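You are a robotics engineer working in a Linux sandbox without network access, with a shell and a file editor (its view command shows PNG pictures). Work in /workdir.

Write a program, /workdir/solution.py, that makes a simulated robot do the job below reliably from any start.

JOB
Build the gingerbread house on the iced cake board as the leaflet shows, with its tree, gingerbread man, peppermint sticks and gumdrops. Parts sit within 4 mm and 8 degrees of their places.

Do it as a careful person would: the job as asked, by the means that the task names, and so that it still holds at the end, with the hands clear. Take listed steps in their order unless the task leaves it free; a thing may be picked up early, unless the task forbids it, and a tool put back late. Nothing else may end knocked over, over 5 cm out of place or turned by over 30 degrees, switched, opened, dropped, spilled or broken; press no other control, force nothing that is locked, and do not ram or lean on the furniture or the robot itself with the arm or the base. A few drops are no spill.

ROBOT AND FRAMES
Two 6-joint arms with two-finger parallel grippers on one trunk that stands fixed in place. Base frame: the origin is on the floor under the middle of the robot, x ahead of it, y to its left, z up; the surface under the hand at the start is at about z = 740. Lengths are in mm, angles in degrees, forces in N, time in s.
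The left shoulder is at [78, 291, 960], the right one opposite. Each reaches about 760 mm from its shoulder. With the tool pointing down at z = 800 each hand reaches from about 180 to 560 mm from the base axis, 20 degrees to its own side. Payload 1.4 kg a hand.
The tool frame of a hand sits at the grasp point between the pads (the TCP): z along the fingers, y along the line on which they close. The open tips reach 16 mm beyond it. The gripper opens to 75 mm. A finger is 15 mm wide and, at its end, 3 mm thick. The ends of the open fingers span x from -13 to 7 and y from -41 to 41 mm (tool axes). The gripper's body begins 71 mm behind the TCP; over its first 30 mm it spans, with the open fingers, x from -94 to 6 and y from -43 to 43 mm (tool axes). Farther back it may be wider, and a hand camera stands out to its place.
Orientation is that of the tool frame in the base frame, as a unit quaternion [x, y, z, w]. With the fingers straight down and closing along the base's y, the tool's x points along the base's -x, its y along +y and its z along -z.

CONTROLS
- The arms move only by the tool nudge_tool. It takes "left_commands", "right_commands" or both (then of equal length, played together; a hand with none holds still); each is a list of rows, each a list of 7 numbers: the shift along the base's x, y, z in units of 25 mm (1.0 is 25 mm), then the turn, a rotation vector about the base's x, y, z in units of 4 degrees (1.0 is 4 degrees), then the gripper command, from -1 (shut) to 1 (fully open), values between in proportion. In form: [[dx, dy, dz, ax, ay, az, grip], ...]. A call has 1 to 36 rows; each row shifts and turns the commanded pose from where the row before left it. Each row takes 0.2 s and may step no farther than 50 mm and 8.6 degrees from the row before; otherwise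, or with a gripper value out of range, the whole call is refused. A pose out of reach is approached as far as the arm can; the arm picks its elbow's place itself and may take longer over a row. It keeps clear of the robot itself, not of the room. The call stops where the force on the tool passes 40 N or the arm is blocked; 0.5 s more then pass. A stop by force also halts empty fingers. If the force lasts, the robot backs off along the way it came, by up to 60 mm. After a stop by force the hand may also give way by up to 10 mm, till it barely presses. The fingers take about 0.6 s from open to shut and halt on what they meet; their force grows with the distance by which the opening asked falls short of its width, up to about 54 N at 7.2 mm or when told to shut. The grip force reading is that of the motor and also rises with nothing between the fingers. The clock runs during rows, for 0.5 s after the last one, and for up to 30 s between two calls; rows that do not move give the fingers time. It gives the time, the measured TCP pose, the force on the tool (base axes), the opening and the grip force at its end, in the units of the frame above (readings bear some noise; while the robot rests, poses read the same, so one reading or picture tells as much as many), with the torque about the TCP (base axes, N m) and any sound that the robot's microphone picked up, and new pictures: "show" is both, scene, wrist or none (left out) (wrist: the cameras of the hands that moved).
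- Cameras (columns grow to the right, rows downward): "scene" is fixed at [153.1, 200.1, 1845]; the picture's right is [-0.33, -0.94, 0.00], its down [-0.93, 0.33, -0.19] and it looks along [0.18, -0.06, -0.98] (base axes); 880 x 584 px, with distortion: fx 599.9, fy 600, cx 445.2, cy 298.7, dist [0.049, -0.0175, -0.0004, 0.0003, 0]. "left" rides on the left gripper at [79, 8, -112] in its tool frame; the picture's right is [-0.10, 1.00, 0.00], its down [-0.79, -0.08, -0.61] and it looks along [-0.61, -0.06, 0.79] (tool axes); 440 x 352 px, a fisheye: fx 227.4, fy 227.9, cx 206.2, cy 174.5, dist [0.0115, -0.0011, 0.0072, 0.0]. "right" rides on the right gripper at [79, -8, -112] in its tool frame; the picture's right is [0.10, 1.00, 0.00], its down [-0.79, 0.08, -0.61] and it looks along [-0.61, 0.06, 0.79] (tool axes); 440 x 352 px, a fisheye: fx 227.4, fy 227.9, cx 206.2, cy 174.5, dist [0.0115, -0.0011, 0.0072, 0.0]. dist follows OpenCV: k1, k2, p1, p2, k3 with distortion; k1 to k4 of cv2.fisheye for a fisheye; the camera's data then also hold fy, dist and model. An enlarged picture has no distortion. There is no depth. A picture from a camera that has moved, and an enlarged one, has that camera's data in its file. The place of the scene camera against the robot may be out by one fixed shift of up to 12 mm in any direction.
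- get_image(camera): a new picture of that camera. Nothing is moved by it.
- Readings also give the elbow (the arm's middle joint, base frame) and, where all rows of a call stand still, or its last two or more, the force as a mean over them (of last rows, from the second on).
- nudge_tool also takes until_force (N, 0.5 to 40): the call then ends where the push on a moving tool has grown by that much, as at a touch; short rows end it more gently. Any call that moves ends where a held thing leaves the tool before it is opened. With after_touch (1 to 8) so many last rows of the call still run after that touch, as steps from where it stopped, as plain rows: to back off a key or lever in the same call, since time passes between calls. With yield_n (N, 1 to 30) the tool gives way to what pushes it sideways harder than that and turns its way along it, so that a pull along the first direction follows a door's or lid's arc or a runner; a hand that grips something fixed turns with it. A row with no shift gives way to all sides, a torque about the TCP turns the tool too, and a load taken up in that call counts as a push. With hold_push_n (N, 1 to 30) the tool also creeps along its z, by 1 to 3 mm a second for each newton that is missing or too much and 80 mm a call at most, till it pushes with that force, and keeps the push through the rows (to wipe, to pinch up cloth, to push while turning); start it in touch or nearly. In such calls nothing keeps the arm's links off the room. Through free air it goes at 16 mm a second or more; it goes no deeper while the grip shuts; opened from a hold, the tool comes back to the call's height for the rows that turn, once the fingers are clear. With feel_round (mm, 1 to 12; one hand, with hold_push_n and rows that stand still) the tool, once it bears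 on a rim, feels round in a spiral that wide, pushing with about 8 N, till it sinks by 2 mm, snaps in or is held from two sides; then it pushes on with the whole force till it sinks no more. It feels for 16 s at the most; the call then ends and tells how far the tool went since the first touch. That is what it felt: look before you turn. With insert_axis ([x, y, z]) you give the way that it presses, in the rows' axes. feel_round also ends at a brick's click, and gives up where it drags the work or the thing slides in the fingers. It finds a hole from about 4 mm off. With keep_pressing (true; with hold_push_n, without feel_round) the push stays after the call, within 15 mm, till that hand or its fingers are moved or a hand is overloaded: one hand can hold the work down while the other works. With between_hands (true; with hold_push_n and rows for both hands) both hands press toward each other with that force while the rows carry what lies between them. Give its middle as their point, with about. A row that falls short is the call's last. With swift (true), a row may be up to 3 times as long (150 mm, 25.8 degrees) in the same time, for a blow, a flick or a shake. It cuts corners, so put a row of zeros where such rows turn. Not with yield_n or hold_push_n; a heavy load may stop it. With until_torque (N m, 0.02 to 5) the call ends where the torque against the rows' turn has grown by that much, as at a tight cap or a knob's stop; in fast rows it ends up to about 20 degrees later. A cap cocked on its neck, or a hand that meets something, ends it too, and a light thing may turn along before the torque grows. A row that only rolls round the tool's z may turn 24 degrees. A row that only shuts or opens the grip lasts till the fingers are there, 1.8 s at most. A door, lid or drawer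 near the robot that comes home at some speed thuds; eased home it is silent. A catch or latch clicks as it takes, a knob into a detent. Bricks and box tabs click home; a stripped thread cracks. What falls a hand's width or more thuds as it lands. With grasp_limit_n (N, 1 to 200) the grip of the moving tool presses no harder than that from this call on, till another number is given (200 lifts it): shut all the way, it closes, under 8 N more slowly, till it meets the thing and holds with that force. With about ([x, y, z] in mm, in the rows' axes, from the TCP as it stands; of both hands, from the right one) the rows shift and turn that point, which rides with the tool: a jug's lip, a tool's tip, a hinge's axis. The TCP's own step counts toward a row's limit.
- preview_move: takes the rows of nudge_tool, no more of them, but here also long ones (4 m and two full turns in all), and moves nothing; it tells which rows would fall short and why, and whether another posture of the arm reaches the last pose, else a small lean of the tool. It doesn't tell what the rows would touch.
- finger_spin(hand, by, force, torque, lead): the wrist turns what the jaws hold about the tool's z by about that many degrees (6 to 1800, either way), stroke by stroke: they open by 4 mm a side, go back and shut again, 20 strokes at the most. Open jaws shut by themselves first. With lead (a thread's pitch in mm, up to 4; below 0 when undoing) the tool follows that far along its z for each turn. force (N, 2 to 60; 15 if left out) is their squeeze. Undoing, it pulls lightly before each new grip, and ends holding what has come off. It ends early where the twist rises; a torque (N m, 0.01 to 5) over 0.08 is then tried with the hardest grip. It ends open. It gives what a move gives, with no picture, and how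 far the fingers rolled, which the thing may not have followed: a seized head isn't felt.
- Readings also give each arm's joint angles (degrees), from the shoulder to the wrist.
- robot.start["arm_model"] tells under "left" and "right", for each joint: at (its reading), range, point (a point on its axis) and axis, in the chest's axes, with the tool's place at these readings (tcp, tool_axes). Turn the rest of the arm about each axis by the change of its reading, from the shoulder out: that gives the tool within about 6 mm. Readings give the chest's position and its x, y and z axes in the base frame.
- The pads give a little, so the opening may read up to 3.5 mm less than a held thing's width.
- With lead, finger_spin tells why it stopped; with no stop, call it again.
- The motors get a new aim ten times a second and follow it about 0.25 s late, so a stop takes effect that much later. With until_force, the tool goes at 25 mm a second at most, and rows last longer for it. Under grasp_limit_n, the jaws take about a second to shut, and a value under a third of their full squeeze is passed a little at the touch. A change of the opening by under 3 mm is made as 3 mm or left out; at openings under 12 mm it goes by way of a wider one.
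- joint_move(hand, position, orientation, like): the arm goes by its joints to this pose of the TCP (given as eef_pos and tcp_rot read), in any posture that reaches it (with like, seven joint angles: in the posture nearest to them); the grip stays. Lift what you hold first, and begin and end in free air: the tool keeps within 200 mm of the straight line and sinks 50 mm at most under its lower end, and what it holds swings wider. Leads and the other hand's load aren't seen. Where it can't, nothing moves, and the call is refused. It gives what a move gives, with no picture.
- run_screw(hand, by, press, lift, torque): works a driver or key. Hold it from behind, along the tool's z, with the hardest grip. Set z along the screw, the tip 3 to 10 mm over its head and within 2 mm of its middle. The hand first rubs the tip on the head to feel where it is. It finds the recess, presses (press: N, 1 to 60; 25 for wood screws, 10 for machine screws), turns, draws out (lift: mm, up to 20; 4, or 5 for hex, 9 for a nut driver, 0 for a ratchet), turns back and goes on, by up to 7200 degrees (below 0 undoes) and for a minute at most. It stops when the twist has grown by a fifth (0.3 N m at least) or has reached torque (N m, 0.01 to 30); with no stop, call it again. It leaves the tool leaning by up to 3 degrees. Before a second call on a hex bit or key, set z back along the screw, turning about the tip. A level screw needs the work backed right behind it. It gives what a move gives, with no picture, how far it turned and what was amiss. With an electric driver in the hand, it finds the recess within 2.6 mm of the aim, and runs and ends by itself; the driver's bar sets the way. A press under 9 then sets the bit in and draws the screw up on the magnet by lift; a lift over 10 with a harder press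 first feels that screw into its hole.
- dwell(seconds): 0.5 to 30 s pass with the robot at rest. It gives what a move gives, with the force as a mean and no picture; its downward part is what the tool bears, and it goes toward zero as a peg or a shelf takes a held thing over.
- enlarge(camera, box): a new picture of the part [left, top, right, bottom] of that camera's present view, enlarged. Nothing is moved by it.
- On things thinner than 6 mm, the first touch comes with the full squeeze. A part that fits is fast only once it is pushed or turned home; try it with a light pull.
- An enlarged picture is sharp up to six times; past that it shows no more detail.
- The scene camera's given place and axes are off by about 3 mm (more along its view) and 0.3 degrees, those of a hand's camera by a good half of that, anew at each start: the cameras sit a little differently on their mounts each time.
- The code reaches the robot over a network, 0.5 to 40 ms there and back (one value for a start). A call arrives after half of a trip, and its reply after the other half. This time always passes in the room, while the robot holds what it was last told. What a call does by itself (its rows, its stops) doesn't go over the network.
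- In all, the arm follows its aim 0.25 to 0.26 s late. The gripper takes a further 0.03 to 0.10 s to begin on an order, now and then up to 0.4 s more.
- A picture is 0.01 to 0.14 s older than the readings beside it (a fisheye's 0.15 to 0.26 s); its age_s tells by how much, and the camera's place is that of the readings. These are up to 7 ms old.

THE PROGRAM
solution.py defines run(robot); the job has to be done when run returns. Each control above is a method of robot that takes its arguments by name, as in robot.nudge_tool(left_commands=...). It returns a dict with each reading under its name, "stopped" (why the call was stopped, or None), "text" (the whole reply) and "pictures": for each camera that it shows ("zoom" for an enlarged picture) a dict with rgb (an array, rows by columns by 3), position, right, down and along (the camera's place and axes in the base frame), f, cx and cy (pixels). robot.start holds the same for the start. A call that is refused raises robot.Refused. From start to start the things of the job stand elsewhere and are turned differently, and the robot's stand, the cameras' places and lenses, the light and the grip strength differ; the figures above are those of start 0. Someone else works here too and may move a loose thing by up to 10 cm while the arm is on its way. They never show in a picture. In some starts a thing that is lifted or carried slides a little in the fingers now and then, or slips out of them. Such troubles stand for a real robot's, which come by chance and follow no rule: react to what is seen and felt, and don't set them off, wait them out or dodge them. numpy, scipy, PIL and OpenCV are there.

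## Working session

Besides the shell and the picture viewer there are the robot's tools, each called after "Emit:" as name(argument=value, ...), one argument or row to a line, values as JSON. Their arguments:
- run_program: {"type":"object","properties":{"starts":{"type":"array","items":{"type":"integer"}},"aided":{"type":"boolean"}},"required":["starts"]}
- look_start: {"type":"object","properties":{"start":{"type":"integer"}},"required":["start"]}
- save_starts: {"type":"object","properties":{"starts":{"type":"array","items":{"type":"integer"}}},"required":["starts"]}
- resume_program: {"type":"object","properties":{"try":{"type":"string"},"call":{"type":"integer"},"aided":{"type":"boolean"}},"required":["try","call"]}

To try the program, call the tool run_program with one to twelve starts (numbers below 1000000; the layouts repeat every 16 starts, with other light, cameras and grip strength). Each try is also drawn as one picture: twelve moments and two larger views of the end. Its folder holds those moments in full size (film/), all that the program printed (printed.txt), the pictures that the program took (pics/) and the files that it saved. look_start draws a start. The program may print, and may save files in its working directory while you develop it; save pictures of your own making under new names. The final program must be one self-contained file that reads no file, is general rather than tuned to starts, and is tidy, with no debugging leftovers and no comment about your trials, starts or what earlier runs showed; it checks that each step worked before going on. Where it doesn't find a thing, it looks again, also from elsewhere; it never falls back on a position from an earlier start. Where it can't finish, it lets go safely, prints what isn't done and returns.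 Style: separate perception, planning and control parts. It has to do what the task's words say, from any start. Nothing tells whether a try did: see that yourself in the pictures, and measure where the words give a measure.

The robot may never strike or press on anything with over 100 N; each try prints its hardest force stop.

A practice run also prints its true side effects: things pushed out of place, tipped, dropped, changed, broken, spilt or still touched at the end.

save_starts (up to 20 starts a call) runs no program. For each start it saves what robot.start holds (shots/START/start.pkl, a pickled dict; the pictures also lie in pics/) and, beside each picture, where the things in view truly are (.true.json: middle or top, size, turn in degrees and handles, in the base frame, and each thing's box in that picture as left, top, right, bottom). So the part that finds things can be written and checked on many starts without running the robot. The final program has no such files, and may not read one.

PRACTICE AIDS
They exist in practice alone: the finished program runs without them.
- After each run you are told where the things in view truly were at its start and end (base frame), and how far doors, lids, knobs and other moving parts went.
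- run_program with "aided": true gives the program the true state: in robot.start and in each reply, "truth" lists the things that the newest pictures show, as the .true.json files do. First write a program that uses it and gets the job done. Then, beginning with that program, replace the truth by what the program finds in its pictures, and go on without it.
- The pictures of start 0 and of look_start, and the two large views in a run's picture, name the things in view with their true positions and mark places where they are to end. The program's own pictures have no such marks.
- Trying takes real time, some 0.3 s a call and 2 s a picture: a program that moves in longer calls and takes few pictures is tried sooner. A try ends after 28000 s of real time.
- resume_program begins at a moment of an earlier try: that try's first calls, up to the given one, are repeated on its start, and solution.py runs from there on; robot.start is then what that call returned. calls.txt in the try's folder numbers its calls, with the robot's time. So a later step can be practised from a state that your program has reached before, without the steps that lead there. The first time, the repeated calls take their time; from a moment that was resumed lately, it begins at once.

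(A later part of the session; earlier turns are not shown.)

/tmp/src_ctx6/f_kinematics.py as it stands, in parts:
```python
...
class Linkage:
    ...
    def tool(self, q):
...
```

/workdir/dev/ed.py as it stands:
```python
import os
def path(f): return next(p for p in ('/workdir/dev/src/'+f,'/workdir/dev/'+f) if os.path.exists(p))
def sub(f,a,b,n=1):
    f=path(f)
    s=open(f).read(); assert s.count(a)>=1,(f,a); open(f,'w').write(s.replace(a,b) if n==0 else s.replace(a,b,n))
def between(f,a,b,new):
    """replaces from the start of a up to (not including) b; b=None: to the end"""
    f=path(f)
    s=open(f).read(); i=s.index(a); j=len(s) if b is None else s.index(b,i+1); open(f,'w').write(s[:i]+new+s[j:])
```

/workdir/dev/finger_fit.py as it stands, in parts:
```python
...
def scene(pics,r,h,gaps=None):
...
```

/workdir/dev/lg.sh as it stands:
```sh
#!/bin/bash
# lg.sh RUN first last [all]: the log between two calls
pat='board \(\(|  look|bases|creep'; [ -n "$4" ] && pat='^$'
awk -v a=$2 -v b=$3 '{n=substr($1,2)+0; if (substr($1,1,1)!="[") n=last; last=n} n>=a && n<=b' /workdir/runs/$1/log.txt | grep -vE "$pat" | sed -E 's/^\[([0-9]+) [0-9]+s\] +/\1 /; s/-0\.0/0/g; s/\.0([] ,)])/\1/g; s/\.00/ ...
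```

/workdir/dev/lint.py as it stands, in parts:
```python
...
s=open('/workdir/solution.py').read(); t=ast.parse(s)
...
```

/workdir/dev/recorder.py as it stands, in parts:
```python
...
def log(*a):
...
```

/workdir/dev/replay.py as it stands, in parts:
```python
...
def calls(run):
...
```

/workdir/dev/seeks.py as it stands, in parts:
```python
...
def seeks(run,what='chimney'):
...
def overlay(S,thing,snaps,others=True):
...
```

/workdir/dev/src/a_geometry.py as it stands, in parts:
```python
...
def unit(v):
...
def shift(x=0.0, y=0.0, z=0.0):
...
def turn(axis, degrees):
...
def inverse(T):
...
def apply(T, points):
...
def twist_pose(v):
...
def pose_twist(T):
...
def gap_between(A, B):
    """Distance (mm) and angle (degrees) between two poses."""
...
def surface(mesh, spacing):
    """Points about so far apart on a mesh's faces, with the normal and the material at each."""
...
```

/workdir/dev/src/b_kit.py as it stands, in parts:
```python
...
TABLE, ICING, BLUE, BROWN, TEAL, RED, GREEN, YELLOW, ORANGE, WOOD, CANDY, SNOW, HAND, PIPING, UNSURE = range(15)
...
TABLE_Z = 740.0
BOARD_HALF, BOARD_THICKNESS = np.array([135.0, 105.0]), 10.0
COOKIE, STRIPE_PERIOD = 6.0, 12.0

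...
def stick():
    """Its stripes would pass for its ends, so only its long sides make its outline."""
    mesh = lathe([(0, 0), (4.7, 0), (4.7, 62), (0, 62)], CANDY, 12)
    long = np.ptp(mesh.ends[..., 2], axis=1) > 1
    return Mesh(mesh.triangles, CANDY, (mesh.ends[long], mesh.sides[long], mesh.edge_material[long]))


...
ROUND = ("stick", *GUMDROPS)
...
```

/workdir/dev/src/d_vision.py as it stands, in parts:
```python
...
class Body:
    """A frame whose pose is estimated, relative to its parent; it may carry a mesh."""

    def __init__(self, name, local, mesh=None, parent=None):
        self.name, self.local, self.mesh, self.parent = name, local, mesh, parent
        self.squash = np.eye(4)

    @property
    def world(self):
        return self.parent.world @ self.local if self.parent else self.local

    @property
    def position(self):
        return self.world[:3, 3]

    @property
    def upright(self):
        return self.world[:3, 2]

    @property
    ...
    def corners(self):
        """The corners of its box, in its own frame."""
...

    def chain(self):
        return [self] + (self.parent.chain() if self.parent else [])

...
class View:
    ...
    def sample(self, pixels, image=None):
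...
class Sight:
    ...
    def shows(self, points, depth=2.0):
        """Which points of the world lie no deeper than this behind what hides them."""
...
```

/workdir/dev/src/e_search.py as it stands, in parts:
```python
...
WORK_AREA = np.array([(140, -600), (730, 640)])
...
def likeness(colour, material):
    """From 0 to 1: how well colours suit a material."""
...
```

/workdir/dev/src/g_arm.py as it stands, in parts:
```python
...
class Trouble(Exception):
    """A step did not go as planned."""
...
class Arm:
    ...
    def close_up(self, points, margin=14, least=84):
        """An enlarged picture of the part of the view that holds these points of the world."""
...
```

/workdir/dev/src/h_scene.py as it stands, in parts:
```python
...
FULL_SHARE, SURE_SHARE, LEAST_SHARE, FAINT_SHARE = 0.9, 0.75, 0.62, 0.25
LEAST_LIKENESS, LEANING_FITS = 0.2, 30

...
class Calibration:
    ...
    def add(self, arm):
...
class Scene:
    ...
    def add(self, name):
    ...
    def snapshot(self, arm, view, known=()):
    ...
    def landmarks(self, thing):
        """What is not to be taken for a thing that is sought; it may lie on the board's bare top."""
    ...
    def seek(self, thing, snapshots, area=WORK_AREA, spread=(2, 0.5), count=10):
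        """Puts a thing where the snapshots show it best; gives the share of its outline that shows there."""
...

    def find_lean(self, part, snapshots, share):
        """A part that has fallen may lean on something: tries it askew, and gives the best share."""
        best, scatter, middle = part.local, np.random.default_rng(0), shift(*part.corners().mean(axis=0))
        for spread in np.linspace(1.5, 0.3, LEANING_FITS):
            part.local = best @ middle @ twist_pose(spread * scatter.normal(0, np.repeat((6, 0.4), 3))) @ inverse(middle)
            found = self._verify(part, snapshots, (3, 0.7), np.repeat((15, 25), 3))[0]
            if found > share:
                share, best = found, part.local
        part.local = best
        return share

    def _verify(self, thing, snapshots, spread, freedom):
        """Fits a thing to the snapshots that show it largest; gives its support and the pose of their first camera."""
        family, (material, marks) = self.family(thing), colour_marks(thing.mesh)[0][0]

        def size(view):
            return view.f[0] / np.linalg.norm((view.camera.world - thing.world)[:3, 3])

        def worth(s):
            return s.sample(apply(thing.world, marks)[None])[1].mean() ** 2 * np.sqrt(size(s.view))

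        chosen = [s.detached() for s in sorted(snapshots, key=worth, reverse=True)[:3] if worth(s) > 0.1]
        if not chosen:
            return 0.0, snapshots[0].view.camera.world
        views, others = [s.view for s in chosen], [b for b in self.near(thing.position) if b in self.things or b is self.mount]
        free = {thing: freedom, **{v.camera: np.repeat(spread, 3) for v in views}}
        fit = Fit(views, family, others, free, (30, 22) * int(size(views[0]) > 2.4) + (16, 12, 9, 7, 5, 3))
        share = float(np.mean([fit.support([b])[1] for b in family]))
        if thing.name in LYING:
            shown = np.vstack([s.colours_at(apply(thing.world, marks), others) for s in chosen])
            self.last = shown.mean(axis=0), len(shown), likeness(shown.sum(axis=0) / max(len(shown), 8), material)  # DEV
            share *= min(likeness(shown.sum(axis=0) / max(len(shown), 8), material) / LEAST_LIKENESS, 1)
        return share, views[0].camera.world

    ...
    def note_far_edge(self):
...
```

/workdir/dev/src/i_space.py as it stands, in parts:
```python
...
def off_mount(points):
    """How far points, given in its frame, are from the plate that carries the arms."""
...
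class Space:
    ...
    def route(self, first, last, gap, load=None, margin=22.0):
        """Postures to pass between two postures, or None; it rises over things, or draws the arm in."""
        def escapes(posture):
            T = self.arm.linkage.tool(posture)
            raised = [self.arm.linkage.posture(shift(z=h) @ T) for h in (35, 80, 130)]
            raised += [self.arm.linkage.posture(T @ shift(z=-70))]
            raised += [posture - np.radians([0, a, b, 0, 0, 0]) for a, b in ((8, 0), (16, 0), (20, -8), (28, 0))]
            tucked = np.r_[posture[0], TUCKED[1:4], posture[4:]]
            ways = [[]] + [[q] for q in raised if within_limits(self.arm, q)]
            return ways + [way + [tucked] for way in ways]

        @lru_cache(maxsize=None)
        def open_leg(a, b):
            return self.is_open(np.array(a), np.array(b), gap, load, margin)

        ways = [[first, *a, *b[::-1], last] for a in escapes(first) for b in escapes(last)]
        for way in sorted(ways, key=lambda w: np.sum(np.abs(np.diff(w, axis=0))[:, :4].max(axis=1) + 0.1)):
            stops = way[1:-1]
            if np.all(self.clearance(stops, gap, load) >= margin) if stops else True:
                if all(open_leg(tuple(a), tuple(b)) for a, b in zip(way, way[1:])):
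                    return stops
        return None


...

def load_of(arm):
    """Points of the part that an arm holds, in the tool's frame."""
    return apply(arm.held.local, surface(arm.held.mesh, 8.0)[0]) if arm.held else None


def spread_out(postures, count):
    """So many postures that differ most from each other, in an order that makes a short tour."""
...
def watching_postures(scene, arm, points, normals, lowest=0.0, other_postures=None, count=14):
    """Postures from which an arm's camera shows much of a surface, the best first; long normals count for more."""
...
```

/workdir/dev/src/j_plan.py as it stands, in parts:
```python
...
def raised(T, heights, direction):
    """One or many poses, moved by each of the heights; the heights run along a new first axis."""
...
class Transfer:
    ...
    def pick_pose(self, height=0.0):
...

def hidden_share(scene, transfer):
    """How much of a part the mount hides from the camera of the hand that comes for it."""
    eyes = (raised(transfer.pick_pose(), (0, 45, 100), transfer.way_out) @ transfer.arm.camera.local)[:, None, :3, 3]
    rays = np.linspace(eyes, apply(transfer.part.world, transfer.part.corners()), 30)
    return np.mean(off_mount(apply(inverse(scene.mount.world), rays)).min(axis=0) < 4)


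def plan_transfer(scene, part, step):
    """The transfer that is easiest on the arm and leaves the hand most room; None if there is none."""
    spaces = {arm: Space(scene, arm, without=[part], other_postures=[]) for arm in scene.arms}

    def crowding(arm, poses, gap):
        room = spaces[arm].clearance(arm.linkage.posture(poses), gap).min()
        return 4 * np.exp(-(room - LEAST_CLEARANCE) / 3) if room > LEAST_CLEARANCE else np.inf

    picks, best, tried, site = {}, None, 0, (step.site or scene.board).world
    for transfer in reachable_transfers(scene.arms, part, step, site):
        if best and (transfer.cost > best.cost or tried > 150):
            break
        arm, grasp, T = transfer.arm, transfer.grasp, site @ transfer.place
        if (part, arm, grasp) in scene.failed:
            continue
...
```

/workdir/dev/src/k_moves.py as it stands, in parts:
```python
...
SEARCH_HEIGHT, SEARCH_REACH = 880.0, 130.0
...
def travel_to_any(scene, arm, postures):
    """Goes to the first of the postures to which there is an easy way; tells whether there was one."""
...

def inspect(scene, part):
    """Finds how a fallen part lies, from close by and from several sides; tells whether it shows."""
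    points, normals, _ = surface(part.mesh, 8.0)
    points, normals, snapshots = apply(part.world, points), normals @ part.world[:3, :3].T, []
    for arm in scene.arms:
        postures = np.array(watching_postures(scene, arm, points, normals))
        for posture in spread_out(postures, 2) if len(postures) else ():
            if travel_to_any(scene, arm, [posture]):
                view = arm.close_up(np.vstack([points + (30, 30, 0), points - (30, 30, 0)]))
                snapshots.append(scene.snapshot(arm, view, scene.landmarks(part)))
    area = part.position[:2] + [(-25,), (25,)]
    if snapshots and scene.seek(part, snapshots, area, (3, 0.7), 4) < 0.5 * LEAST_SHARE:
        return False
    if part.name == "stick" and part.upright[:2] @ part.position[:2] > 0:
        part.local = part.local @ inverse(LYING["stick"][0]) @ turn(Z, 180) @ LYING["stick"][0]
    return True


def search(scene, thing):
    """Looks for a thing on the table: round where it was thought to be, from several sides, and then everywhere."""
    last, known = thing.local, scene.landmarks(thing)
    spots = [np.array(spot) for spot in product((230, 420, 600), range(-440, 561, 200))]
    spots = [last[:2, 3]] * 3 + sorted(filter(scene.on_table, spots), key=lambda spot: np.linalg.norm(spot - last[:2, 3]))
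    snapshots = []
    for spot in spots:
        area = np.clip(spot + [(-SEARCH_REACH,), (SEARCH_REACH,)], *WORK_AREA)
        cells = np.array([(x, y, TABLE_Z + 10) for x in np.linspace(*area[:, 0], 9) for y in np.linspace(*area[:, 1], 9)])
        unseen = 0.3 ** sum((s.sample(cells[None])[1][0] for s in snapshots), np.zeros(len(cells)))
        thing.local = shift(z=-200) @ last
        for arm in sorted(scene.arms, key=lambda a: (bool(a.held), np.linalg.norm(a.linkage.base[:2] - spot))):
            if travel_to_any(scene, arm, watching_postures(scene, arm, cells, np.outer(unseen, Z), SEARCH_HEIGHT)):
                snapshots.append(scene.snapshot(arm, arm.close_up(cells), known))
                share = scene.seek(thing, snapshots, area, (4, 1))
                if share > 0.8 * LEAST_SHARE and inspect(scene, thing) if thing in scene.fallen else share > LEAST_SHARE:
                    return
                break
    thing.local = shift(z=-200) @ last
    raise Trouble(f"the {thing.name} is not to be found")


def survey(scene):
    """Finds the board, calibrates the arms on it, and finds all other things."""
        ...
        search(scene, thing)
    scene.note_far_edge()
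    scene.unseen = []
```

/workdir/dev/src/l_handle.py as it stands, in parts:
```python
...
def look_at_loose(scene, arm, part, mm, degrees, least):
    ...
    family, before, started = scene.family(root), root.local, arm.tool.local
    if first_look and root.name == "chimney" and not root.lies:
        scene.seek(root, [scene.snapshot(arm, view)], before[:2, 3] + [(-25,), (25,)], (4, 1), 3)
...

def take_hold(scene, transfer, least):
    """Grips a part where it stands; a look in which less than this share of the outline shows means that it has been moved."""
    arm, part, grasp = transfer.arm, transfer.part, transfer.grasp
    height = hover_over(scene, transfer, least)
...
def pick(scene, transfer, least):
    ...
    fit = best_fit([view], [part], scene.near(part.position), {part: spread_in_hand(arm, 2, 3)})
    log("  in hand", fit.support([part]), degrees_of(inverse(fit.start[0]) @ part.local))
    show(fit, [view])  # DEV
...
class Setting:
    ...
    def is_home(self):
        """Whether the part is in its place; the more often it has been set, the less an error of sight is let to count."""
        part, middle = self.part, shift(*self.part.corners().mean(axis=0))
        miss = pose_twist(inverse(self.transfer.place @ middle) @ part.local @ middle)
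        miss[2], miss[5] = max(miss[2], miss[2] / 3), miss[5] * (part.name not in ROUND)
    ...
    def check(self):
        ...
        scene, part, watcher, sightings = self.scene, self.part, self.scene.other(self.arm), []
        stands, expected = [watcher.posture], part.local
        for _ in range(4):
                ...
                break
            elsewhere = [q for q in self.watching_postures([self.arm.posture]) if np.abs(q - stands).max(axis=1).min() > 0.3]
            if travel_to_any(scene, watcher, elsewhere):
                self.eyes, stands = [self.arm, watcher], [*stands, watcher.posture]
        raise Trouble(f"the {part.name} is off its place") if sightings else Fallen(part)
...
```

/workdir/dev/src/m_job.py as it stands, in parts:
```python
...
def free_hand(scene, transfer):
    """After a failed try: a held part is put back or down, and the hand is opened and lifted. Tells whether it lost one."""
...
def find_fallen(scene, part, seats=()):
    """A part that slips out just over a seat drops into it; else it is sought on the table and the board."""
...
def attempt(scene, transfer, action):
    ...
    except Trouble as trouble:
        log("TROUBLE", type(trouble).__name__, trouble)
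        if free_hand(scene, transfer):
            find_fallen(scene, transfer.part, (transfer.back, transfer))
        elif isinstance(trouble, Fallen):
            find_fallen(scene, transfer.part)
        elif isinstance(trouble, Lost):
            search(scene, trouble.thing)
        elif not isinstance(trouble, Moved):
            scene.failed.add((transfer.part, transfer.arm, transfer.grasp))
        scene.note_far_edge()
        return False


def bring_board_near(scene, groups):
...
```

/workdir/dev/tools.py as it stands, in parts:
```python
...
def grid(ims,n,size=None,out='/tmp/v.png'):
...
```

```bash
cd /workdir/dev; cat > e1.py <<'E'
from ed import *
between('h_scene.py','    def find_lean(self','    def _verify','''    def find_lean(self, part, snapshots, share):
        """A part that has fallen may lean on something: tries it askew, and gives the best share."""
        best, scatter, middle = part.local, np.random.default_rng(0), shift(*part.corners().mean(axis=0))
        for spread in np.tile((2.0, 1.4, 1.0, 0.6, 0.3), LEANING_ROUNDS):
            part.local = best @ middle @ twist_pose(spread * scatter.normal(0, np.repeat((6, 0.4), 3))) @ inverse(middle)
            found = self._verify(part, snapshots, (3, 0.7), np.repeat((15, 25), 3))[0]
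            if found > share:
                share, best = found, part.local
        part.local = best
        return share

''')
sub('h_scene.py','LEAST_LIKENESS, LEANING_FITS = 0.2, 30','LEAST_LIKENESS, LEANING_ROUNDS = 0.2, 16')
sub('h_scene.py','''            self.last = shown.mean(axis=0), len(shown), likeness(shown.sum(axis=0) / max(len(shown), 8), material)  # DEV
''','')
sub('e_search.py','''@lru_cache(maxsize=None)
def colour_marks''','''def centre_stick(stick, snapshots):
    """Its outline does not tell where a lying stick is along itself; its red stripes do."""
    along = np.arange(-45, STICK_LENGTH + 46)
    points = apply(stick.world, [[(x, y, z) for z in along] for x, y in product((-3, 0, 3), repeat=2)])
    votes = sum(np.mean((likeness(colour, RED) - 0.08) * seen, axis=0) for colour, seen in (s.sample(points) for s in snapshots))
    stick.local = stick.local @ shift(z=along[np.convolve(votes, np.ones(STICK_LENGTH), "valid").argmax()])


@lru_cache(maxsize=None)
def colour_marks''')
sub('b_kit.py','COOKIE, STRIPE_PERIOD = 6.0, 12.0','COOKIE, STRIPE_PERIOD, STICK_LENGTH = 6.0, 12.0, 62')
sub('b_kit.py','(4.7, 62), (0, 62)]','(4.7, STICK_LENGTH), (0, STICK_LENGTH)]')
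sub('d_vision.py','''    def chain(self):''','''    @property
    def middle(self):
        return shift(*self.corners().mean(axis=0))

    def chain(self):''')
sub('h_scene.py','best, scatter, middle = part.local, np.random.default_rng(0), shift(*part.corners().mean(axis=0))','best, scatter = part.local, np.random.default_rng(0)')
sub('h_scene.py','best @ middle @ twist_pose(spread * scatter.normal(0, np.repeat((6, 0.4), 3))) @ inverse(middle)','best @ part.middle @ twist_pose(scatter.normal(0, spread * np.repeat((6, 0.4), 3))) @ inverse(part.middle)')
sub('l_handle.py','''        part, middle = self.part, shift(*self.part.corners().mean(axis=0))
        miss = pose_twist(inverse(self.transfer.place @ middle) @ part.local @ middle)''','''        part = self.part
        miss = pose_twist(inverse(self.transfer.place @ part.middle) @ part.local @ part.middle)''')
between('k_moves.py','def inspect(scene','def survey','''def inspect(scene, part):
    """Finds how a fallen part lies, from close by and from several sides; tells whether it shows."""
    points, normals, _ = surface(part.mesh, 8.0)
    points, normals, snapshots = apply(part.world, points), normals @ part.world[:3, :3].T, []
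    for arm in scene.arms:
        postures = np.array(watching_postures(scene, arm, points, normals))
        for posture in spread_out(postures, 2) if len(postures) else ():
            if travel_to_any(scene, arm, [posture]):
                view = arm.close_up(np.vstack([points + (30, 30, 0), points - (30, 30, 0)]))
                snapshots.append(scene.snapshot(arm, view, scene.landmarks(part)))
    if not snapshots:
        return False
    share = scene.seek(part, snapshots, points.mean(axis=0)[:2] + [(-30,), (30,)], (3, 0.7), 4)
    if share < SURE_SHARE:
        share = scene.find_lean(part, snapshots, share)
    if part.name == "stick":
        centre_stick(part, snapshots)
        if part.upright[:2] @ part.position[:2] > 0:
            part.local = part.local @ part.middle @ turn(X, 180) @ inverse(part.middle)
    log("inspected", part.name, share, (part.world @ part.middle)[:3, 3], part.upright)
    return share > 0.8 * LEAST_SHARE


def search(scene, thing):
    """Looks for a thing on the table: round where it was thought to be, from several sides, and then everywhere."""
    last, known = thing.local, scene.landmarks(thing)
    spots = [np.array(spot) for spot in product((230, 420, 600), range(-440, 561, 200))]
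    spots = [last[:2, 3]] * 3 + sorted(filter(scene.on_table, spots), key=lambda spot: np.linalg.norm(spot - last[:2, 3]))
    snapshots = []
    for spot in spots:
        area = np.clip(spot + [(-SEARCH_REACH,), (SEARCH_REACH,)], *WORK_AREA)
        cells = np.array([(x, y, TABLE_Z + 10) for x in np.linspace(*area[:, 0], 9) for y in np.linspace(*area[:, 1], 9)])
        unseen = 0.3 ** sum((s.sample(cells[None])[1][0] for s in snapshots), np.zeros(len(cells)))
        thing.local = shift(z=-200) @ last
        for arm in sorted(scene.arms, key=lambda a: (bool(a.held), np.linalg.norm(a.linkage.base[:2] - spot))):
            postures = watching_postures(scene, arm, cells, np.outer(unseen, Z), SEARCH_HEIGHT)
            if travel_to_any(scene, arm, away_from(arm, postures, [s.view.camera.position for s in snapshots[-2:]])):
                snapshots.append(scene.snapshot(arm, arm.close_up(cells), known))
                share = scene.seek(thing, snapshots, area, (4, 1))
                if share > 0.6 * LEAST_SHARE and inspect(scene, thing) if thing in scene.fallen else share > LEAST_SHARE:
                    return
                break
    thing.local = shift(z=-200) @ last
    raise Trouble(f"the {thing.name} is not to be found")


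''')
sub('i_space.py','''def load_of(arm):''','''def away_from(arm, postures, eyes):
    """Those of the postures in which the camera is well away from each of these places."""
    return [q for q in postures if all(np.linalg.norm((arm.linkage.tool(q) @ arm.camera.local)[:3, 3] - eye) > 100 for eye in eyes)]


def load_of(arm):''')
sub('l_handle.py','stands, expected = [watcher.posture], part.local','eyes, expected = [watcher.camera.position], part.local')
sub('l_handle.py','''            elsewhere = [q for q in self.watching_postures([self.arm.posture]) if np.abs(q - stands).max(axis=1).min() > 0.3]
            if travel_to_any(scene, watcher, elsewhere):
                self.eyes, stands = [self.arm, watcher], [*stands, watcher.posture]''','''            if travel_to_any(scene, watcher, away_from(watcher, self.watching_postures([self.arm.posture]), stands)):
                self.eyes, stands = [self.arm, watcher], [*stands, watcher.camera.position]''')
sub('l_handle.py','eyes, expected = [watcher.camera.position]','stands, expected = [watcher.camera.position]')
sub('l_handle.py','if first_look and root.name == "chimney" and not root.lies:','if first_look and root.name == "chimney" and root not in scene.fallen:')
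sub('l_handle.py','''    take_hold(scene, transfer, least)
    if not part.lies:''','''    take_hold(scene, transfer, least)
    lay = part.lies
    if not lay:''')
sub('l_handle.py','''    log("  in hand", fit.support''','''    if lay and part.name == "stick":
        parent = part.parent
        centre_stick(part, [scene.snapshot(arm, view)])
    log("  in hand", fit.support''')
sub('l_handle.py','''        parent = part.parent
''','')
between('j_plan.py','def hidden_share','def plan_transfer','''def hidden_share(scene, transfer):
    """How much of a part is hidden from the camera of the hand that comes for it: by the mount, or by the chimney's cap."""
    part = transfer.part
    eyes = (raised(transfer.pick_pose(), (0, 45, 100), transfer.way_out) @ transfer.arm.camera.local)[:, None, :3, 3]
    rays = np.linspace(eyes, apply(part.world, part.corners()), 30)
    aslant = np.degrees(np.arccos(unit(eyes - apply(part.world, part.corners()[-1] * Z)) @ part.upright))
    capped = np.clip((22 - aslant) / 10, 0, 1).max() * (part.name == "chimney")
    return max(np.mean(off_mount(apply(inverse(scene.mount.world), rays)).min(axis=0) < 4), 0.6 * capped)


''')
sub('m_job.py','''        log("TROUBLE", type(trouble).__name__, trouble)
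''','''        log("TROUBLE", type(trouble).__name__, trouble)
        at_fault = not isinstance(trouble, (Lost, Moved))
''')
between('m_job.py','        if free_hand(scene, transfer):','        scene.note_far_edge()','''        if free_hand(scene, transfer):
            at_fault = False
            find_fallen(scene, transfer.part, (transfer.back, transfer))
        elif isinstance(trouble, Fallen):
            find_fallen(scene, transfer.part)
        elif isinstance(trouble, Lost):
            before = trouble.thing.local
            search(scene, trouble.thing)
            at_fault = gap_between(before, trouble.thing.local)[0] < 20
        if at_fault:
            scene.failed.add((transfer.part, transfer.arm, transfer.grasp))
''')
E
./py e1.py; rm e1.py; ./py lint.py
cat > t.py <<'E'
from seeks import *
import warnings; warnings.simplefilter('ignore')
def tr(truth,thing):
    t=truth['things'] if isinstance(truth,dict) else truth
    return [(x['centre'],x['yaw'],x['tilt']) for x in t if thing.name in x['name']][:1]
ims=[]
for a in sys.argv[1:]:
  s,what,*ns=a.split(':')
  for n,S,thing,snaps,a,k,truth in seeks('047_start'+s,what):
    if ns and str(n) not in ns: continue
    t0=time.time(); sh=sh2=S.seek(thing,snaps,*a,**k); t1=time.time()
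    if sh<SURE_SHARE: sh2=S.find_lean(thing,snaps,sh)
    if what=='stick':
        T=thing.local; res=[]
        for d in (-25,0,25):
            thing.local=T@shift(z=d); centre_stick(thing,snaps); res.append(round((inverse(T)@thing.local)[2,3]))
        print(res); ims+=overlay(S,thing,snaps)[:3]
    print(s,what,n,len(snaps),f'{sh:.2f} {sh2:.2f}',apply(thing.world,thing.corners().mean(0)).round(),thing.upright.round(2),round(np.degrees(np.arccos(thing.upright[2]))),tr(truth,thing),f'{t1-t0:.0f}s {time.time()-t1:.0f}s',flush=True)
if ims: grid(ims,5,(300,300))
E
(./py t.py 52:chimney:348 51:chimney:265 58:chimney:328:338 >/tmp/o1 &  ./py t.py 49:stick:218 51:stick:175 52:stick:257 53:stick:367 58:stick:238 > /tmp/o2; wait); cat /tmp/o1 /tmp/o2 | cut -c1-220
```

```text
undefined []
unused []
long lines 
52 chimney 348 4 0.28 0.88 [ 371. -213.  762.] [0.02 0.93 0.37] 68 [([381.0, -206.0, 763.0], 177.0, 67)] 3s 8s
51 chimney 265 4 0.54 0.88 [ 398. -136.  759.] [-0.33  0.91  0.25] 75 [([397.0, -141.0, 759.0], 18.0, 75)] 10s 9s
58 chimney 328 3 0.30 0.40 [479. -93. 765.] [ 0.2  -0.06  0.98] 12 [([472.0, -96.0, 763.0], 46.0, 70)] 2s 6s
58 chimney 338 4 0.33 0.92 [475. -95. 760.] [ 0.63 -0.69  0.34] 70 [([472.0, -96.0, 763.0], 46.0, 70)] 3s 7s
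[-1, -1, -1]
49 stick 218 4 0.87 0.87 [376. -92. 745.] [ 1.   -0.06 -0.  ] 90 [([366.0, -96.0, 744.0], -96.0, 90)] 4s 0s
[0, 0, 0]
51 stick 175 4 0.81 0.81 [ 516. -111.  745.] [ 0.48 -0.88  0.  ] 90 [([515.0, -119.0, 745.0], -153.0, 90)] 3s 0s
[5, 5, 5]
52 stick 257 4 0.92 0.92 [ 352. -136.  745.] [-1. -0. -0.] 90 [([364.0, -129.0, 745.0], 91.0, 90)] 0s 0s
[-7, -7, -7]
53 stick 367 3 0.00 1.00 [ 459. -221.  759.] [ 0.24 -0.97  0.01] 90 [([457.0, -209.0, 761.0], 14.0, 90)] 0s 4s
[2, 2, 2]
58 stick 238 4 0.89 0.89 [440.  18. 755.] [-0.59 -0.81  0.  ] 90 [([440.0, 15.0, 755.0], 142.0, 90)] 3s 0s
```

View /tmp/v.png

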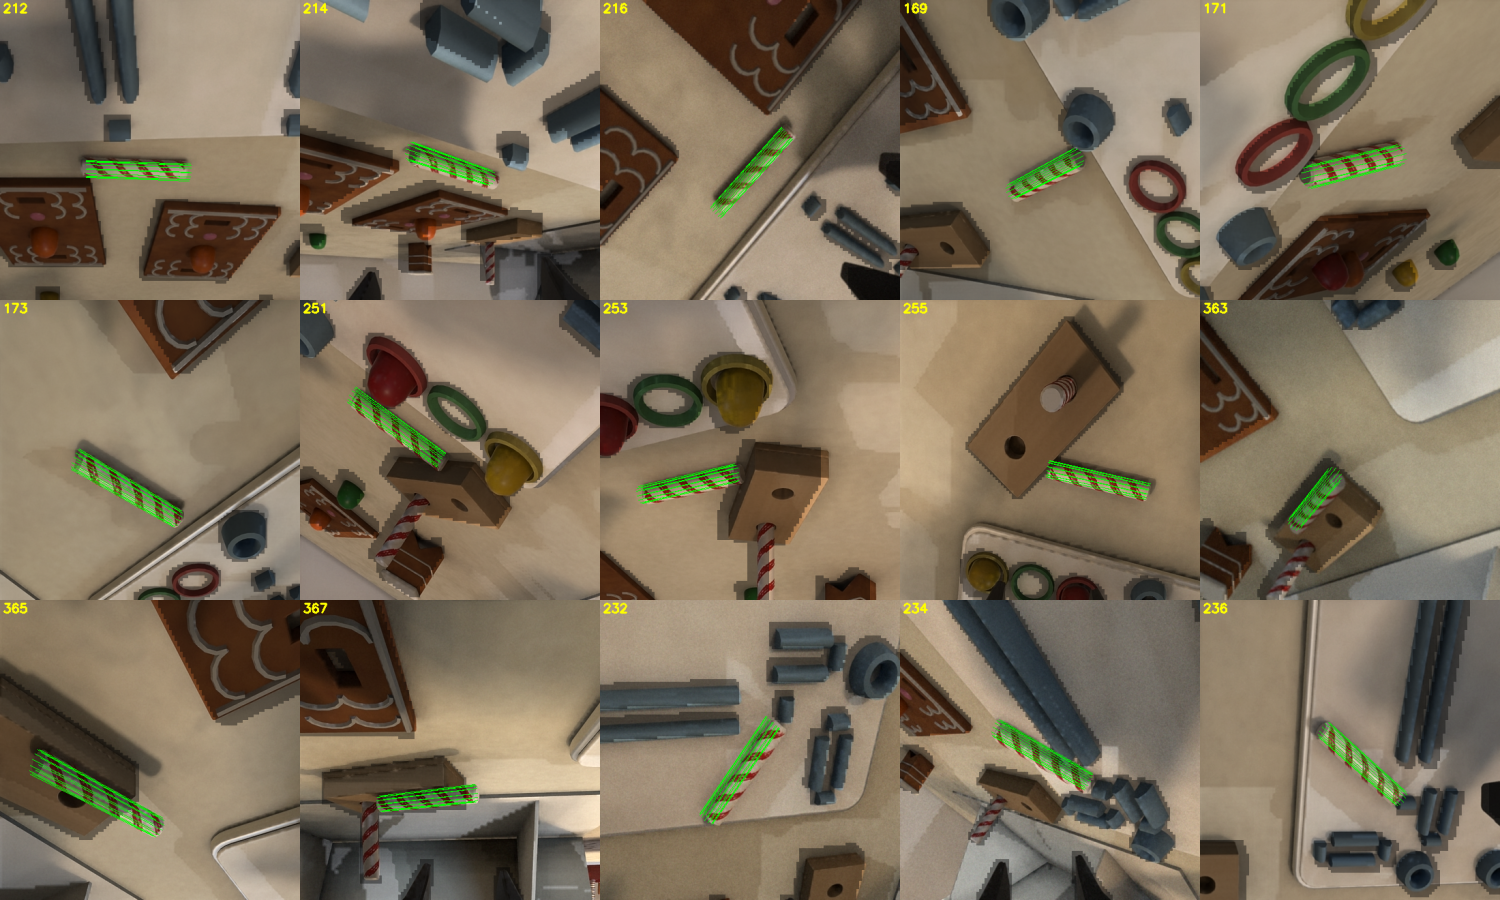

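```bash
cd /workdir/dev; cat > e1.py <<'E'
from ed import *
sub('k_moves.py','''    if part.name == "stick":
        centre_stick''','''    if part.name in ROUND:
        part.local = part.local @ turn(Z, np.degrees(np.arctan2(*-part.local[2, 1::-1])))
    if part.name == "stick":
        centre_stick''')
E
./py e1.py; rm e1.py; W=150 ./lg.sh 047_start58 80 204 all | grep -vE "creep|board \(" | head -44; echo; W=220 ./lg.sh 047_start53 228 245 | head; grep -h "gripped" /workdir/runs/047_*/log.txt | awk '{print $4"/"$5}' | tr '\n' ' '
```

```text
80 STATE 80 cpu 33.61
80 PLAN red gumdrop left 2.10 0 20 [0 0 -1 0 0 20.5] 
80 PICK red gumdrop lies False [275 -114.5 749.5] [0 0 1] TRUE (((273,-113,750),-62,0))
83 look red gumdrop (30,0.83) (30,0.83) hand [0.5 0.2 -0.1] thing [4.4 1 0] 0.20
85 look red gumdrop (33,0.82) (33,0.82) hand [0.3 0.1 0.3] thing [1.3 0.3 0] 0
87 look red gumdrop (27,0.63) (27,0.63) hand [0.2 0.3 0] thing [0.2 -0.1 0] 0
87 hover 10 [0.4 1.3 0.2] [0.1 0 0.1]
93 look red gumdrop (28,0.64) (28,0.64) hand [0.1 -0.9 0.7] thing [-0.1 0.1 0] 0
93 down [0.2 -1.4 0.4] 39.90 0.10
94 gripped 25.10 2.30
94 TROUBLE Lost lost sight of the red gumdrop
99 seek red gumdrop ((1,271,-125,0,2)) 1
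99 PLAN red gumdrop left 2.10 0 20 [0 0 -1 0 0 20.5] 
99 PICK red gumdrop lies False [271.3 -125.1 749.5] [0 0 1] TRUE (((277,-119,750),-62,0))
101 look red gumdrop (29,0.81) (29,0.81) hand [1.4 0.2 1.1] thing [11.4 4.7 0] 0.30
103 look red gumdrop (31,0.76) (31,0.76) hand [0.4 -0.1 0.8] thing [1.3 1 0] 0.10
105 look red gumdrop (33,0.77) (33,0.77) hand [-0.1 -0.1 -0.3] thing [-0.1 0 0] 0
105 hover 10 [0.1 -0.5 -0.6] [0.1 0.1 0.1]
111 look red gumdrop (29,0.66) (29,0.66) hand [0.2 -0.3 0.3] thing [0 0.1 0] 0
111 down [0.5 -0.1 0.1] 38.80 0
112 gripped 24.30 2
112 TROUBLE Lost lost sight of the red gumdrop
116 seek red gumdrop ((1,275,-128,0,2)) 1
116 PLAN red gumdrop left 2.20 0 20 [0 0 -1 0 0 20.5] 
116 PICK red gumdrop lies False [275 -127.8 749.5] [0 0 1] TRUE (((279,-123,750),-63,0))
118 look red gumdrop (31,0.86) (31,0.86) hand [1.1 0.2 1.2] thing [9.7 3.5 0] 0.80
120 look red gumdrop (29,0.71) (29,0.71) hand [0.4 -0.1 0.6] thing [1.3 1.2 0] 0
122 look red gumdrop (28,0.65) (28,0.65) hand [-0.3 0.6 0.2] thing [0 -0.4 0] 0
122 hover 10 [-0.7 0.5 -0.8] [0.2 0.1 -0.1]
127 look red gumdrop (25,0.57) (25,0.57) hand [0.5 -1 0.7] thing [0 0.2 0] 0
127 down [0 -1.4 0.2] 39.10 0.10
128 gripped 19.40 4.90
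135 lifted 19.40 4.60
136 in hand (26,0.62) [-0.2 -0.5 -0.9 0.2 0.1 0]
137 DROP red gumdrop [380.6 26.3 828.2] [-0.5 -0.3 0.8]
138 TROUBLE Stopped dropped
143 seek red gumdrop ((1,378,34,120,0),(1,383,27,0,2)) 2
151 seek red gumdrop ((0.89,380,26,1,2),(0.64,372,23,-162,0),(0.63,372,23,-162,0),(0.62,389,30,29,0),(0.61,387,32,45,0),(0.61,386,31,44,0)) 29
151 PLAN red gumdrop left 1.90 0 20 [0 0 -1 0 0 20.5] 
151 PICK red gumdrop lies False [380.3 26.2 759.5] [0 0 1] TRUE (((379,24,759),-65,0))
153 scattered 12 0.59 0.64
153 look red gumdrop (25,0.64) (25,0.64) hand [0.3 -0.1 -0.5] thing [-2.5 0.8 0] 0.30
156 scattered 12 0.63 0.63
156 look red gumdrop (27,0.63) (27,0.63) hand [0.1 0.1 0.4] thing [0 0.5 0] 0.10

231 SET yellow gumdrop [-1.1 0.4 2 -0.6 -0.7 -0.2] (24,0.73) TRUE ([245.3 -252.6 -9.5],-3,0)
232 STATE 232 cpu 101.99
232 PLAN red gumdrop right 3 0 20 [0.3 0.4 -0.9 -1.8 -3 19.6] 
232 PICK red gumdrop lies False [471.9 -468.9 749.5] [0 0 1] TRUE (((478,-455,750),166,0))
234 INTERRUPTED right stopped in row 4 (right hand): the arm was blocked; the commanded pose is now the measured one ()
234 TROUBLE Stopped stopped in row 4 (right hand): the arm was blocked; the commanded pose is now the measured one
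237 PLAN red gumdrop right 3.50 0 20 [0.2 0.4 -0.9 -1.5 -2.6 19.8] 
237 PICK red gumdrop lies False [471.9 -468.9 749.5] [0 0 1] TRUE (((478,-455,750),166,0))
243 hover 10 [1.1 -0.9 0.1] [0 0.2 -0.4]
18.80/4.50 18.50/4.60 7.30/22.10 8.60/12.90 18.60/3.00 8.10/19.70 8.70/11.60 28.80/4.90 19.20/5.60 18.30/6.30 18.60/6.50 8.10/21.90 9.00/6.00 35.00/4.50 19.00/7.10 19.00/7.00 18.90/5.30 18.70/4.50 7.50/24.60 8.70/10.40 28.70/5.90 25.10/2.30 24.30/2.00 19.40/4.90 19.00/7.30 8.00/22.80 8.40/12.40 34.60/6.10 
```

```bash
cd /workdir/dev; cat > t.py <<'E'
from replay import *
d,C=calls('047_start58')
for n in (92,94,95,96,110,112,113,114,126,128):
    c=C[n]; r=c[3]
    if 'left_eef_pos' in r: print(n,len(c[2].get('left_commands',[])),{k:v for k,v in c[2].items() if 'comm' not in k},r['clock'],r['left_eef_pos'],r['left_finger_gap'],r['left_finger_force'],r['left_wrist_force'])
d,C=calls('047_start53')
for n in (232,233,234):
    c=C[n]; r=c[3]; print(n,len(c[2].get('right_commands',[])),list(c[2]),r['right_eef_pos'],r['right_joint angles'],r['left_joint angles'],r['right_wrist_force']); 
print(np.round(c[2]['right_commands'][:6],2)); print(r['text'][:300])
E
./py t.py; ./py sheet.py 047_start58 87 93 111 127; cat src/c_hand.py
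```

```text
92 1 {'yield_n': 30} 191.4 [274.8, -122.4, 760.4] 39.9 0.1 [0.9, -0.5, 6.7]
94 3 {'grasp_limit_n': 3} 197.4 [276.0, -123.6, 760.4] 25.1 2.3 [0.5, 1.2, 6.5]
95 2 {'yield_n': 30} 198.9 [277.2, -126.9, 763.0] 19.0 7.1 [-1.8, 2.3, -0.6]
96 3 {} 200.2 [276.2, -124.9, 762.0] 39.1 0.1 [0.4, -0.8, 0.1]
110 1 {'yield_n': 30} 222.1 [277.0, -127.7, 760.6] 38.8 0.0 [-2.1, 4.2, 5.1]
112 3 {'grasp_limit_n': 3} 228.1 [278.7, -130.2, 760.6] 24.3 2.0 [1.6, -1.3, 5.7]
113 2 {'yield_n': 30} 229.5 [280.3, -131.1, 762.2] 19.4 6.0 [-1.0, 0.6, 0.1]
114 3 {} 230.8 [280.4, -131.1, 762.2] 39.1 0.2 [-0.5, 0.2, -0.6]
126 1 {'yield_n': 30} 247.2 [280.0, -132.5, 761.2] 39.1 0.1 [0.4, 0.9, 2.1]
128 3 {'grasp_limit_n': 3} 249.8 [280.5, -134.4, 761.1] 19.4 4.9 [-1.0, 2.7, 3.3]
232 0 ['seconds'] [271.8, -90.4, 819.0] [49.4, 27.6, 0.0, 109.5, 46.5, 93.0, -21.0] [34.3, -32.9, 0.0, 151.2, 22.6, 65.1, 22.4] [0.0, 1.3, -1.1]
233 36 ['right_commands'] [431.2, -506.6, 923.5] [-44.0, 38.6, 0.0, 73.8, 69.8, 64.4, 69.1] [34.3, -32.9, 0.0, 151.2, 22.6, 65.1, 22.4] [-2.1, 2.7, -0.4]
234 11 ['right_commands'] [439.7, -514.9, 883.7] [-44.0, 46.5, 0.0, 69.7, 69.3, 64.4, 69.1] [34.3, -32.9, 0.0, 151.2, 22.5, 65.1, 22.4] [1.1, -1.7, -0.7]
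[[ 0.27 -0.26 -1.28  0.4   0.42 -0.    0.05]
 [ 0.13 -0.13 -0.87  0.26  0.27  0.    0.05]
 [ 0.05 -0.05 -0.44  0.13  0.14  0.    0.05]
 [ 0.    0.    0.    0.    0.    0.    0.05]
 [-0.02  0.08 -0.04  0.05  0.05  0.04  0.05]
 [ 0.06  0.1  -0.09  0.13  0.06 -0.13  0.05]]
clock: 431.8
left_eef_pos: [199.4, 102.0, 923.7]
left_tcp_rot: [0.167, 0.908, -0.334, 0.191]
left_wrist_force: [-0.6, 0.2, 0.0]
left_ft_torque: [0.01, -0.01, 0.04]
left_finger_gap: 75.0
left_finger_force: 0.0
left_joint angles: [34.3, -32.9, 0.0, 151.2, 22.5, 65.1, 22.4]
left_elbow: [-42.0, 369.1, 1
from b_kit import *

# ======================================================================================
# The hand's shape, in the tool frame
# ======================================================================================

# A finger, level by level: z, its least x, its thickness. Its front is flat.
FINGER_LEVELS = [(-62, -92, 24.4), (-53, -92, 23.9), (-35, -39, 16.7), (-23, -31, 11.4), (-11, -23.4, 6.9),
                 (1, -15.5, 4.9), (11.3, -6.3, 3.0), (13.3, -4.3, 2.5)]
FINGER_FRONT, WIDEST = 6.2, 75.0
FINGERS = {side: loft([(z, x, FINGER_FRONT, min(0, side * t), max(0, side * t)) for z, x, t in FINGER_LEVELS], HAND)
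           for side in (1, -1)}
PALM = block((-97, -43, -96), (6, 43, -62), UNSURE) + block((-73, -29, -200), (-15, 29, -96), UNSURE)


def ball_row(first, last, radius):
    count = int(np.linalg.norm(np.subtract(last, first)) / (1.1 * radius)) + 2
    return np.c_[np.linspace(first, last, count), np.full(count, radius)]


# Balls (x, y, z, radius) that fill the hand; those of a finger are counted from its pad.
FINGER_BALLS = np.vstack([ball_row((back + r, r, z), (7 - r, r, z), r) for z, back, r in (
    (14, -6, 2), (11, -8.5, 2), (7.5, -11.5, 2.2), (4, -14.5, 2.5), (0, -17.5, 2.8), (-5, -21, 3.2), (-11, -25, 3.8),
    (-18, -30, 5), (-27, -37, 7), (-39, -58, 9.5), (-54, -96, 13))])
PALM_BALLS = np.vstack([*(ball_row((-80, y, -79), (-11, y, -79), 19) for y in (-26, 0, 26)),
                        ball_row((-46, 0, -115), (-44, 0, -175), 34), (-84, 0, -97, 19),
                        ball_row((-15, 0, -125), (66, 0, -125), 13), (83, 0, -122, 24)])


def hand_balls(gap):
    pad = FINGER_BALLS + (0, gap / 2, 0, 0)
    return np.vstack([pad, pad * (1, -1, 1, 1), PALM_BALLS])
```

View /tmp/v.png

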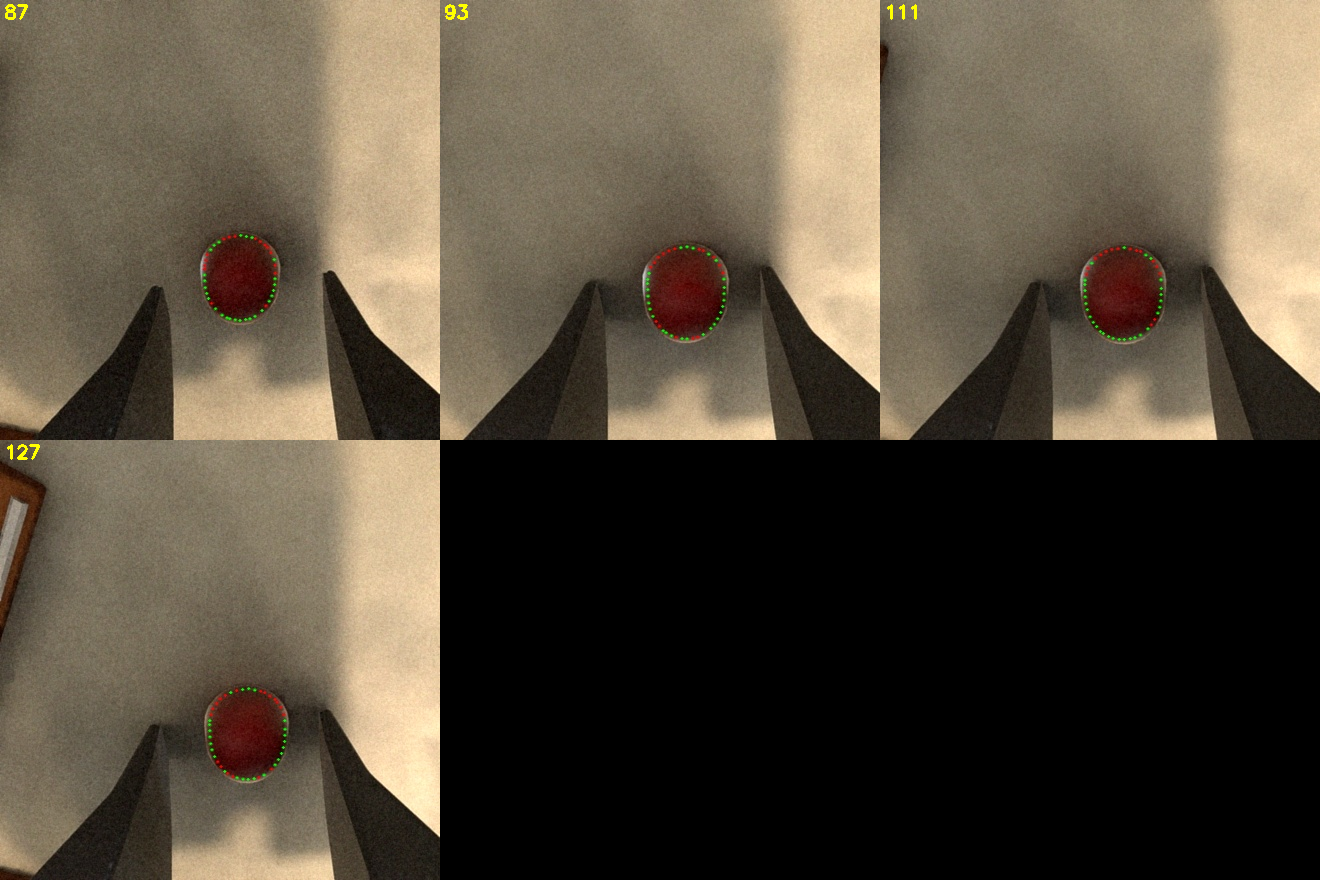

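```bash
cd /workdir/dev; cat > t.py <<'E'
from replay import *
for run,ns in (('047_start53',(234,235,236,238,239)),('038_start53',(1389,1390))):
  d,C=calls(run)
  for n in ns:
    c=C[n]; r=c[3]
    if 'right_eef_pos' in r: print(n,len(c[2].get('right_commands',[])),r['right_eef_pos'],r['right_joint angles'],r['right_elbow'],r['right_wrist_force'],r['stopped'])
E
./py t.py; ./lg.sh 038_start53 1380 1392; ls /workdir/shots/5/pics /workdir/runs/047_start53/film; ./py -c "
import cv2,numpy as np
a=cv2.imread('/workdir/shots/5/pics/000_scene.png'); import glob
f=sorted(glob.glob('/workdir/runs/047_start53/film/*'))[3]; b=cv2.imread(f); b=cv2.resize(b,(int(b.shape[1]*584/b.shape[0]),584)); cv2.imwrite('/tmp/v.png',np.hstack([a,b]))"
```

```text
234 11 [439.7, -514.9, 883.7] [-44.0, 46.5, 0.0, 69.7, 69.3, 64.4, 69.1] [212.0, -446.9, 1142.2] [1.1, -1.7, -0.7] stopped in row 4 (right hand): the arm was blocked; the commanded pose is now the measured one
235 1 [439.2, -515.0, 884.3] [-44.0, 46.5, 0.0, 69.6, 69.5, 64.4, 69.0] [212.0, -446.9, 1142.2] [-0.7, 0.2, -1.8] None
236 3 [439.2, -515.0, 884.5] [-44.0, 46.5, 0.0, 69.6, 69.5, 64.4, 69.0] [212.0, -446.9, 1142.2] [-0.4, 0.8, -0.7] None
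238 12 [457.3, -496.3, 853.4] [-40.2, 48.0, 0.0, 73.2, 63.4, 66.2, 77.2] [224.7, -439.0, 1137.2] [0.1, -0.7, 1.0] None
1390 12 [543.3, -237.7, 838.1] [12.8, 39.1, 0.0, 87.2, 35.6, 91.1, -77.8] [242.1, -259.0, 1164.8] [-1.9, -0.6, 1.6] stopped in row 6 (right hand): the arm was blocked (forearm on something outside); the commanded pose is now the measured one
1382 SET stick [0.7 0.5 1.3 -0.5 -0.3 -0.1] (33,0.49) TRUE ([1.2 0.3 0],-31,0)
1383 STATE 1383 cpu 1208.45
1383 PLAN stick right 0.10 0 20 [0 0 -1 0 0 55] 
1388 RESYNC right [-0.4 -2.6 -2 -11.9 -1.6 1.1]
1389 hover 10 [-15 -54.3 -27.4] [11.7 -3.3 0.5]
1390 INTERRUPTED right stopped in row 6 (right hand): the arm was blocked (forearm on something outside); the commanded pose is now the measured one ()
1390 TROUBLE Stopped stopped in row 6 (right hand): the arm was blocked (forearm on something outside); the commanded pose is now the measured one
/workdir/runs/047_start53/film:
00_0s.png
01_27s.png
02_66s.png
03_104s.png
04_135s.png
05_230s.png
06_328s.png
07_454s.png
08_574s.png
09_723s.png
10_1017s.png
11_1133s.png

/workdir/shots/5/pics:
000_left.json
000_left.png
000_left.true.json
000_right.json
000_right.png
000_right.true.json
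000_scene.json
000_scene.png
000_scene.true.json
```

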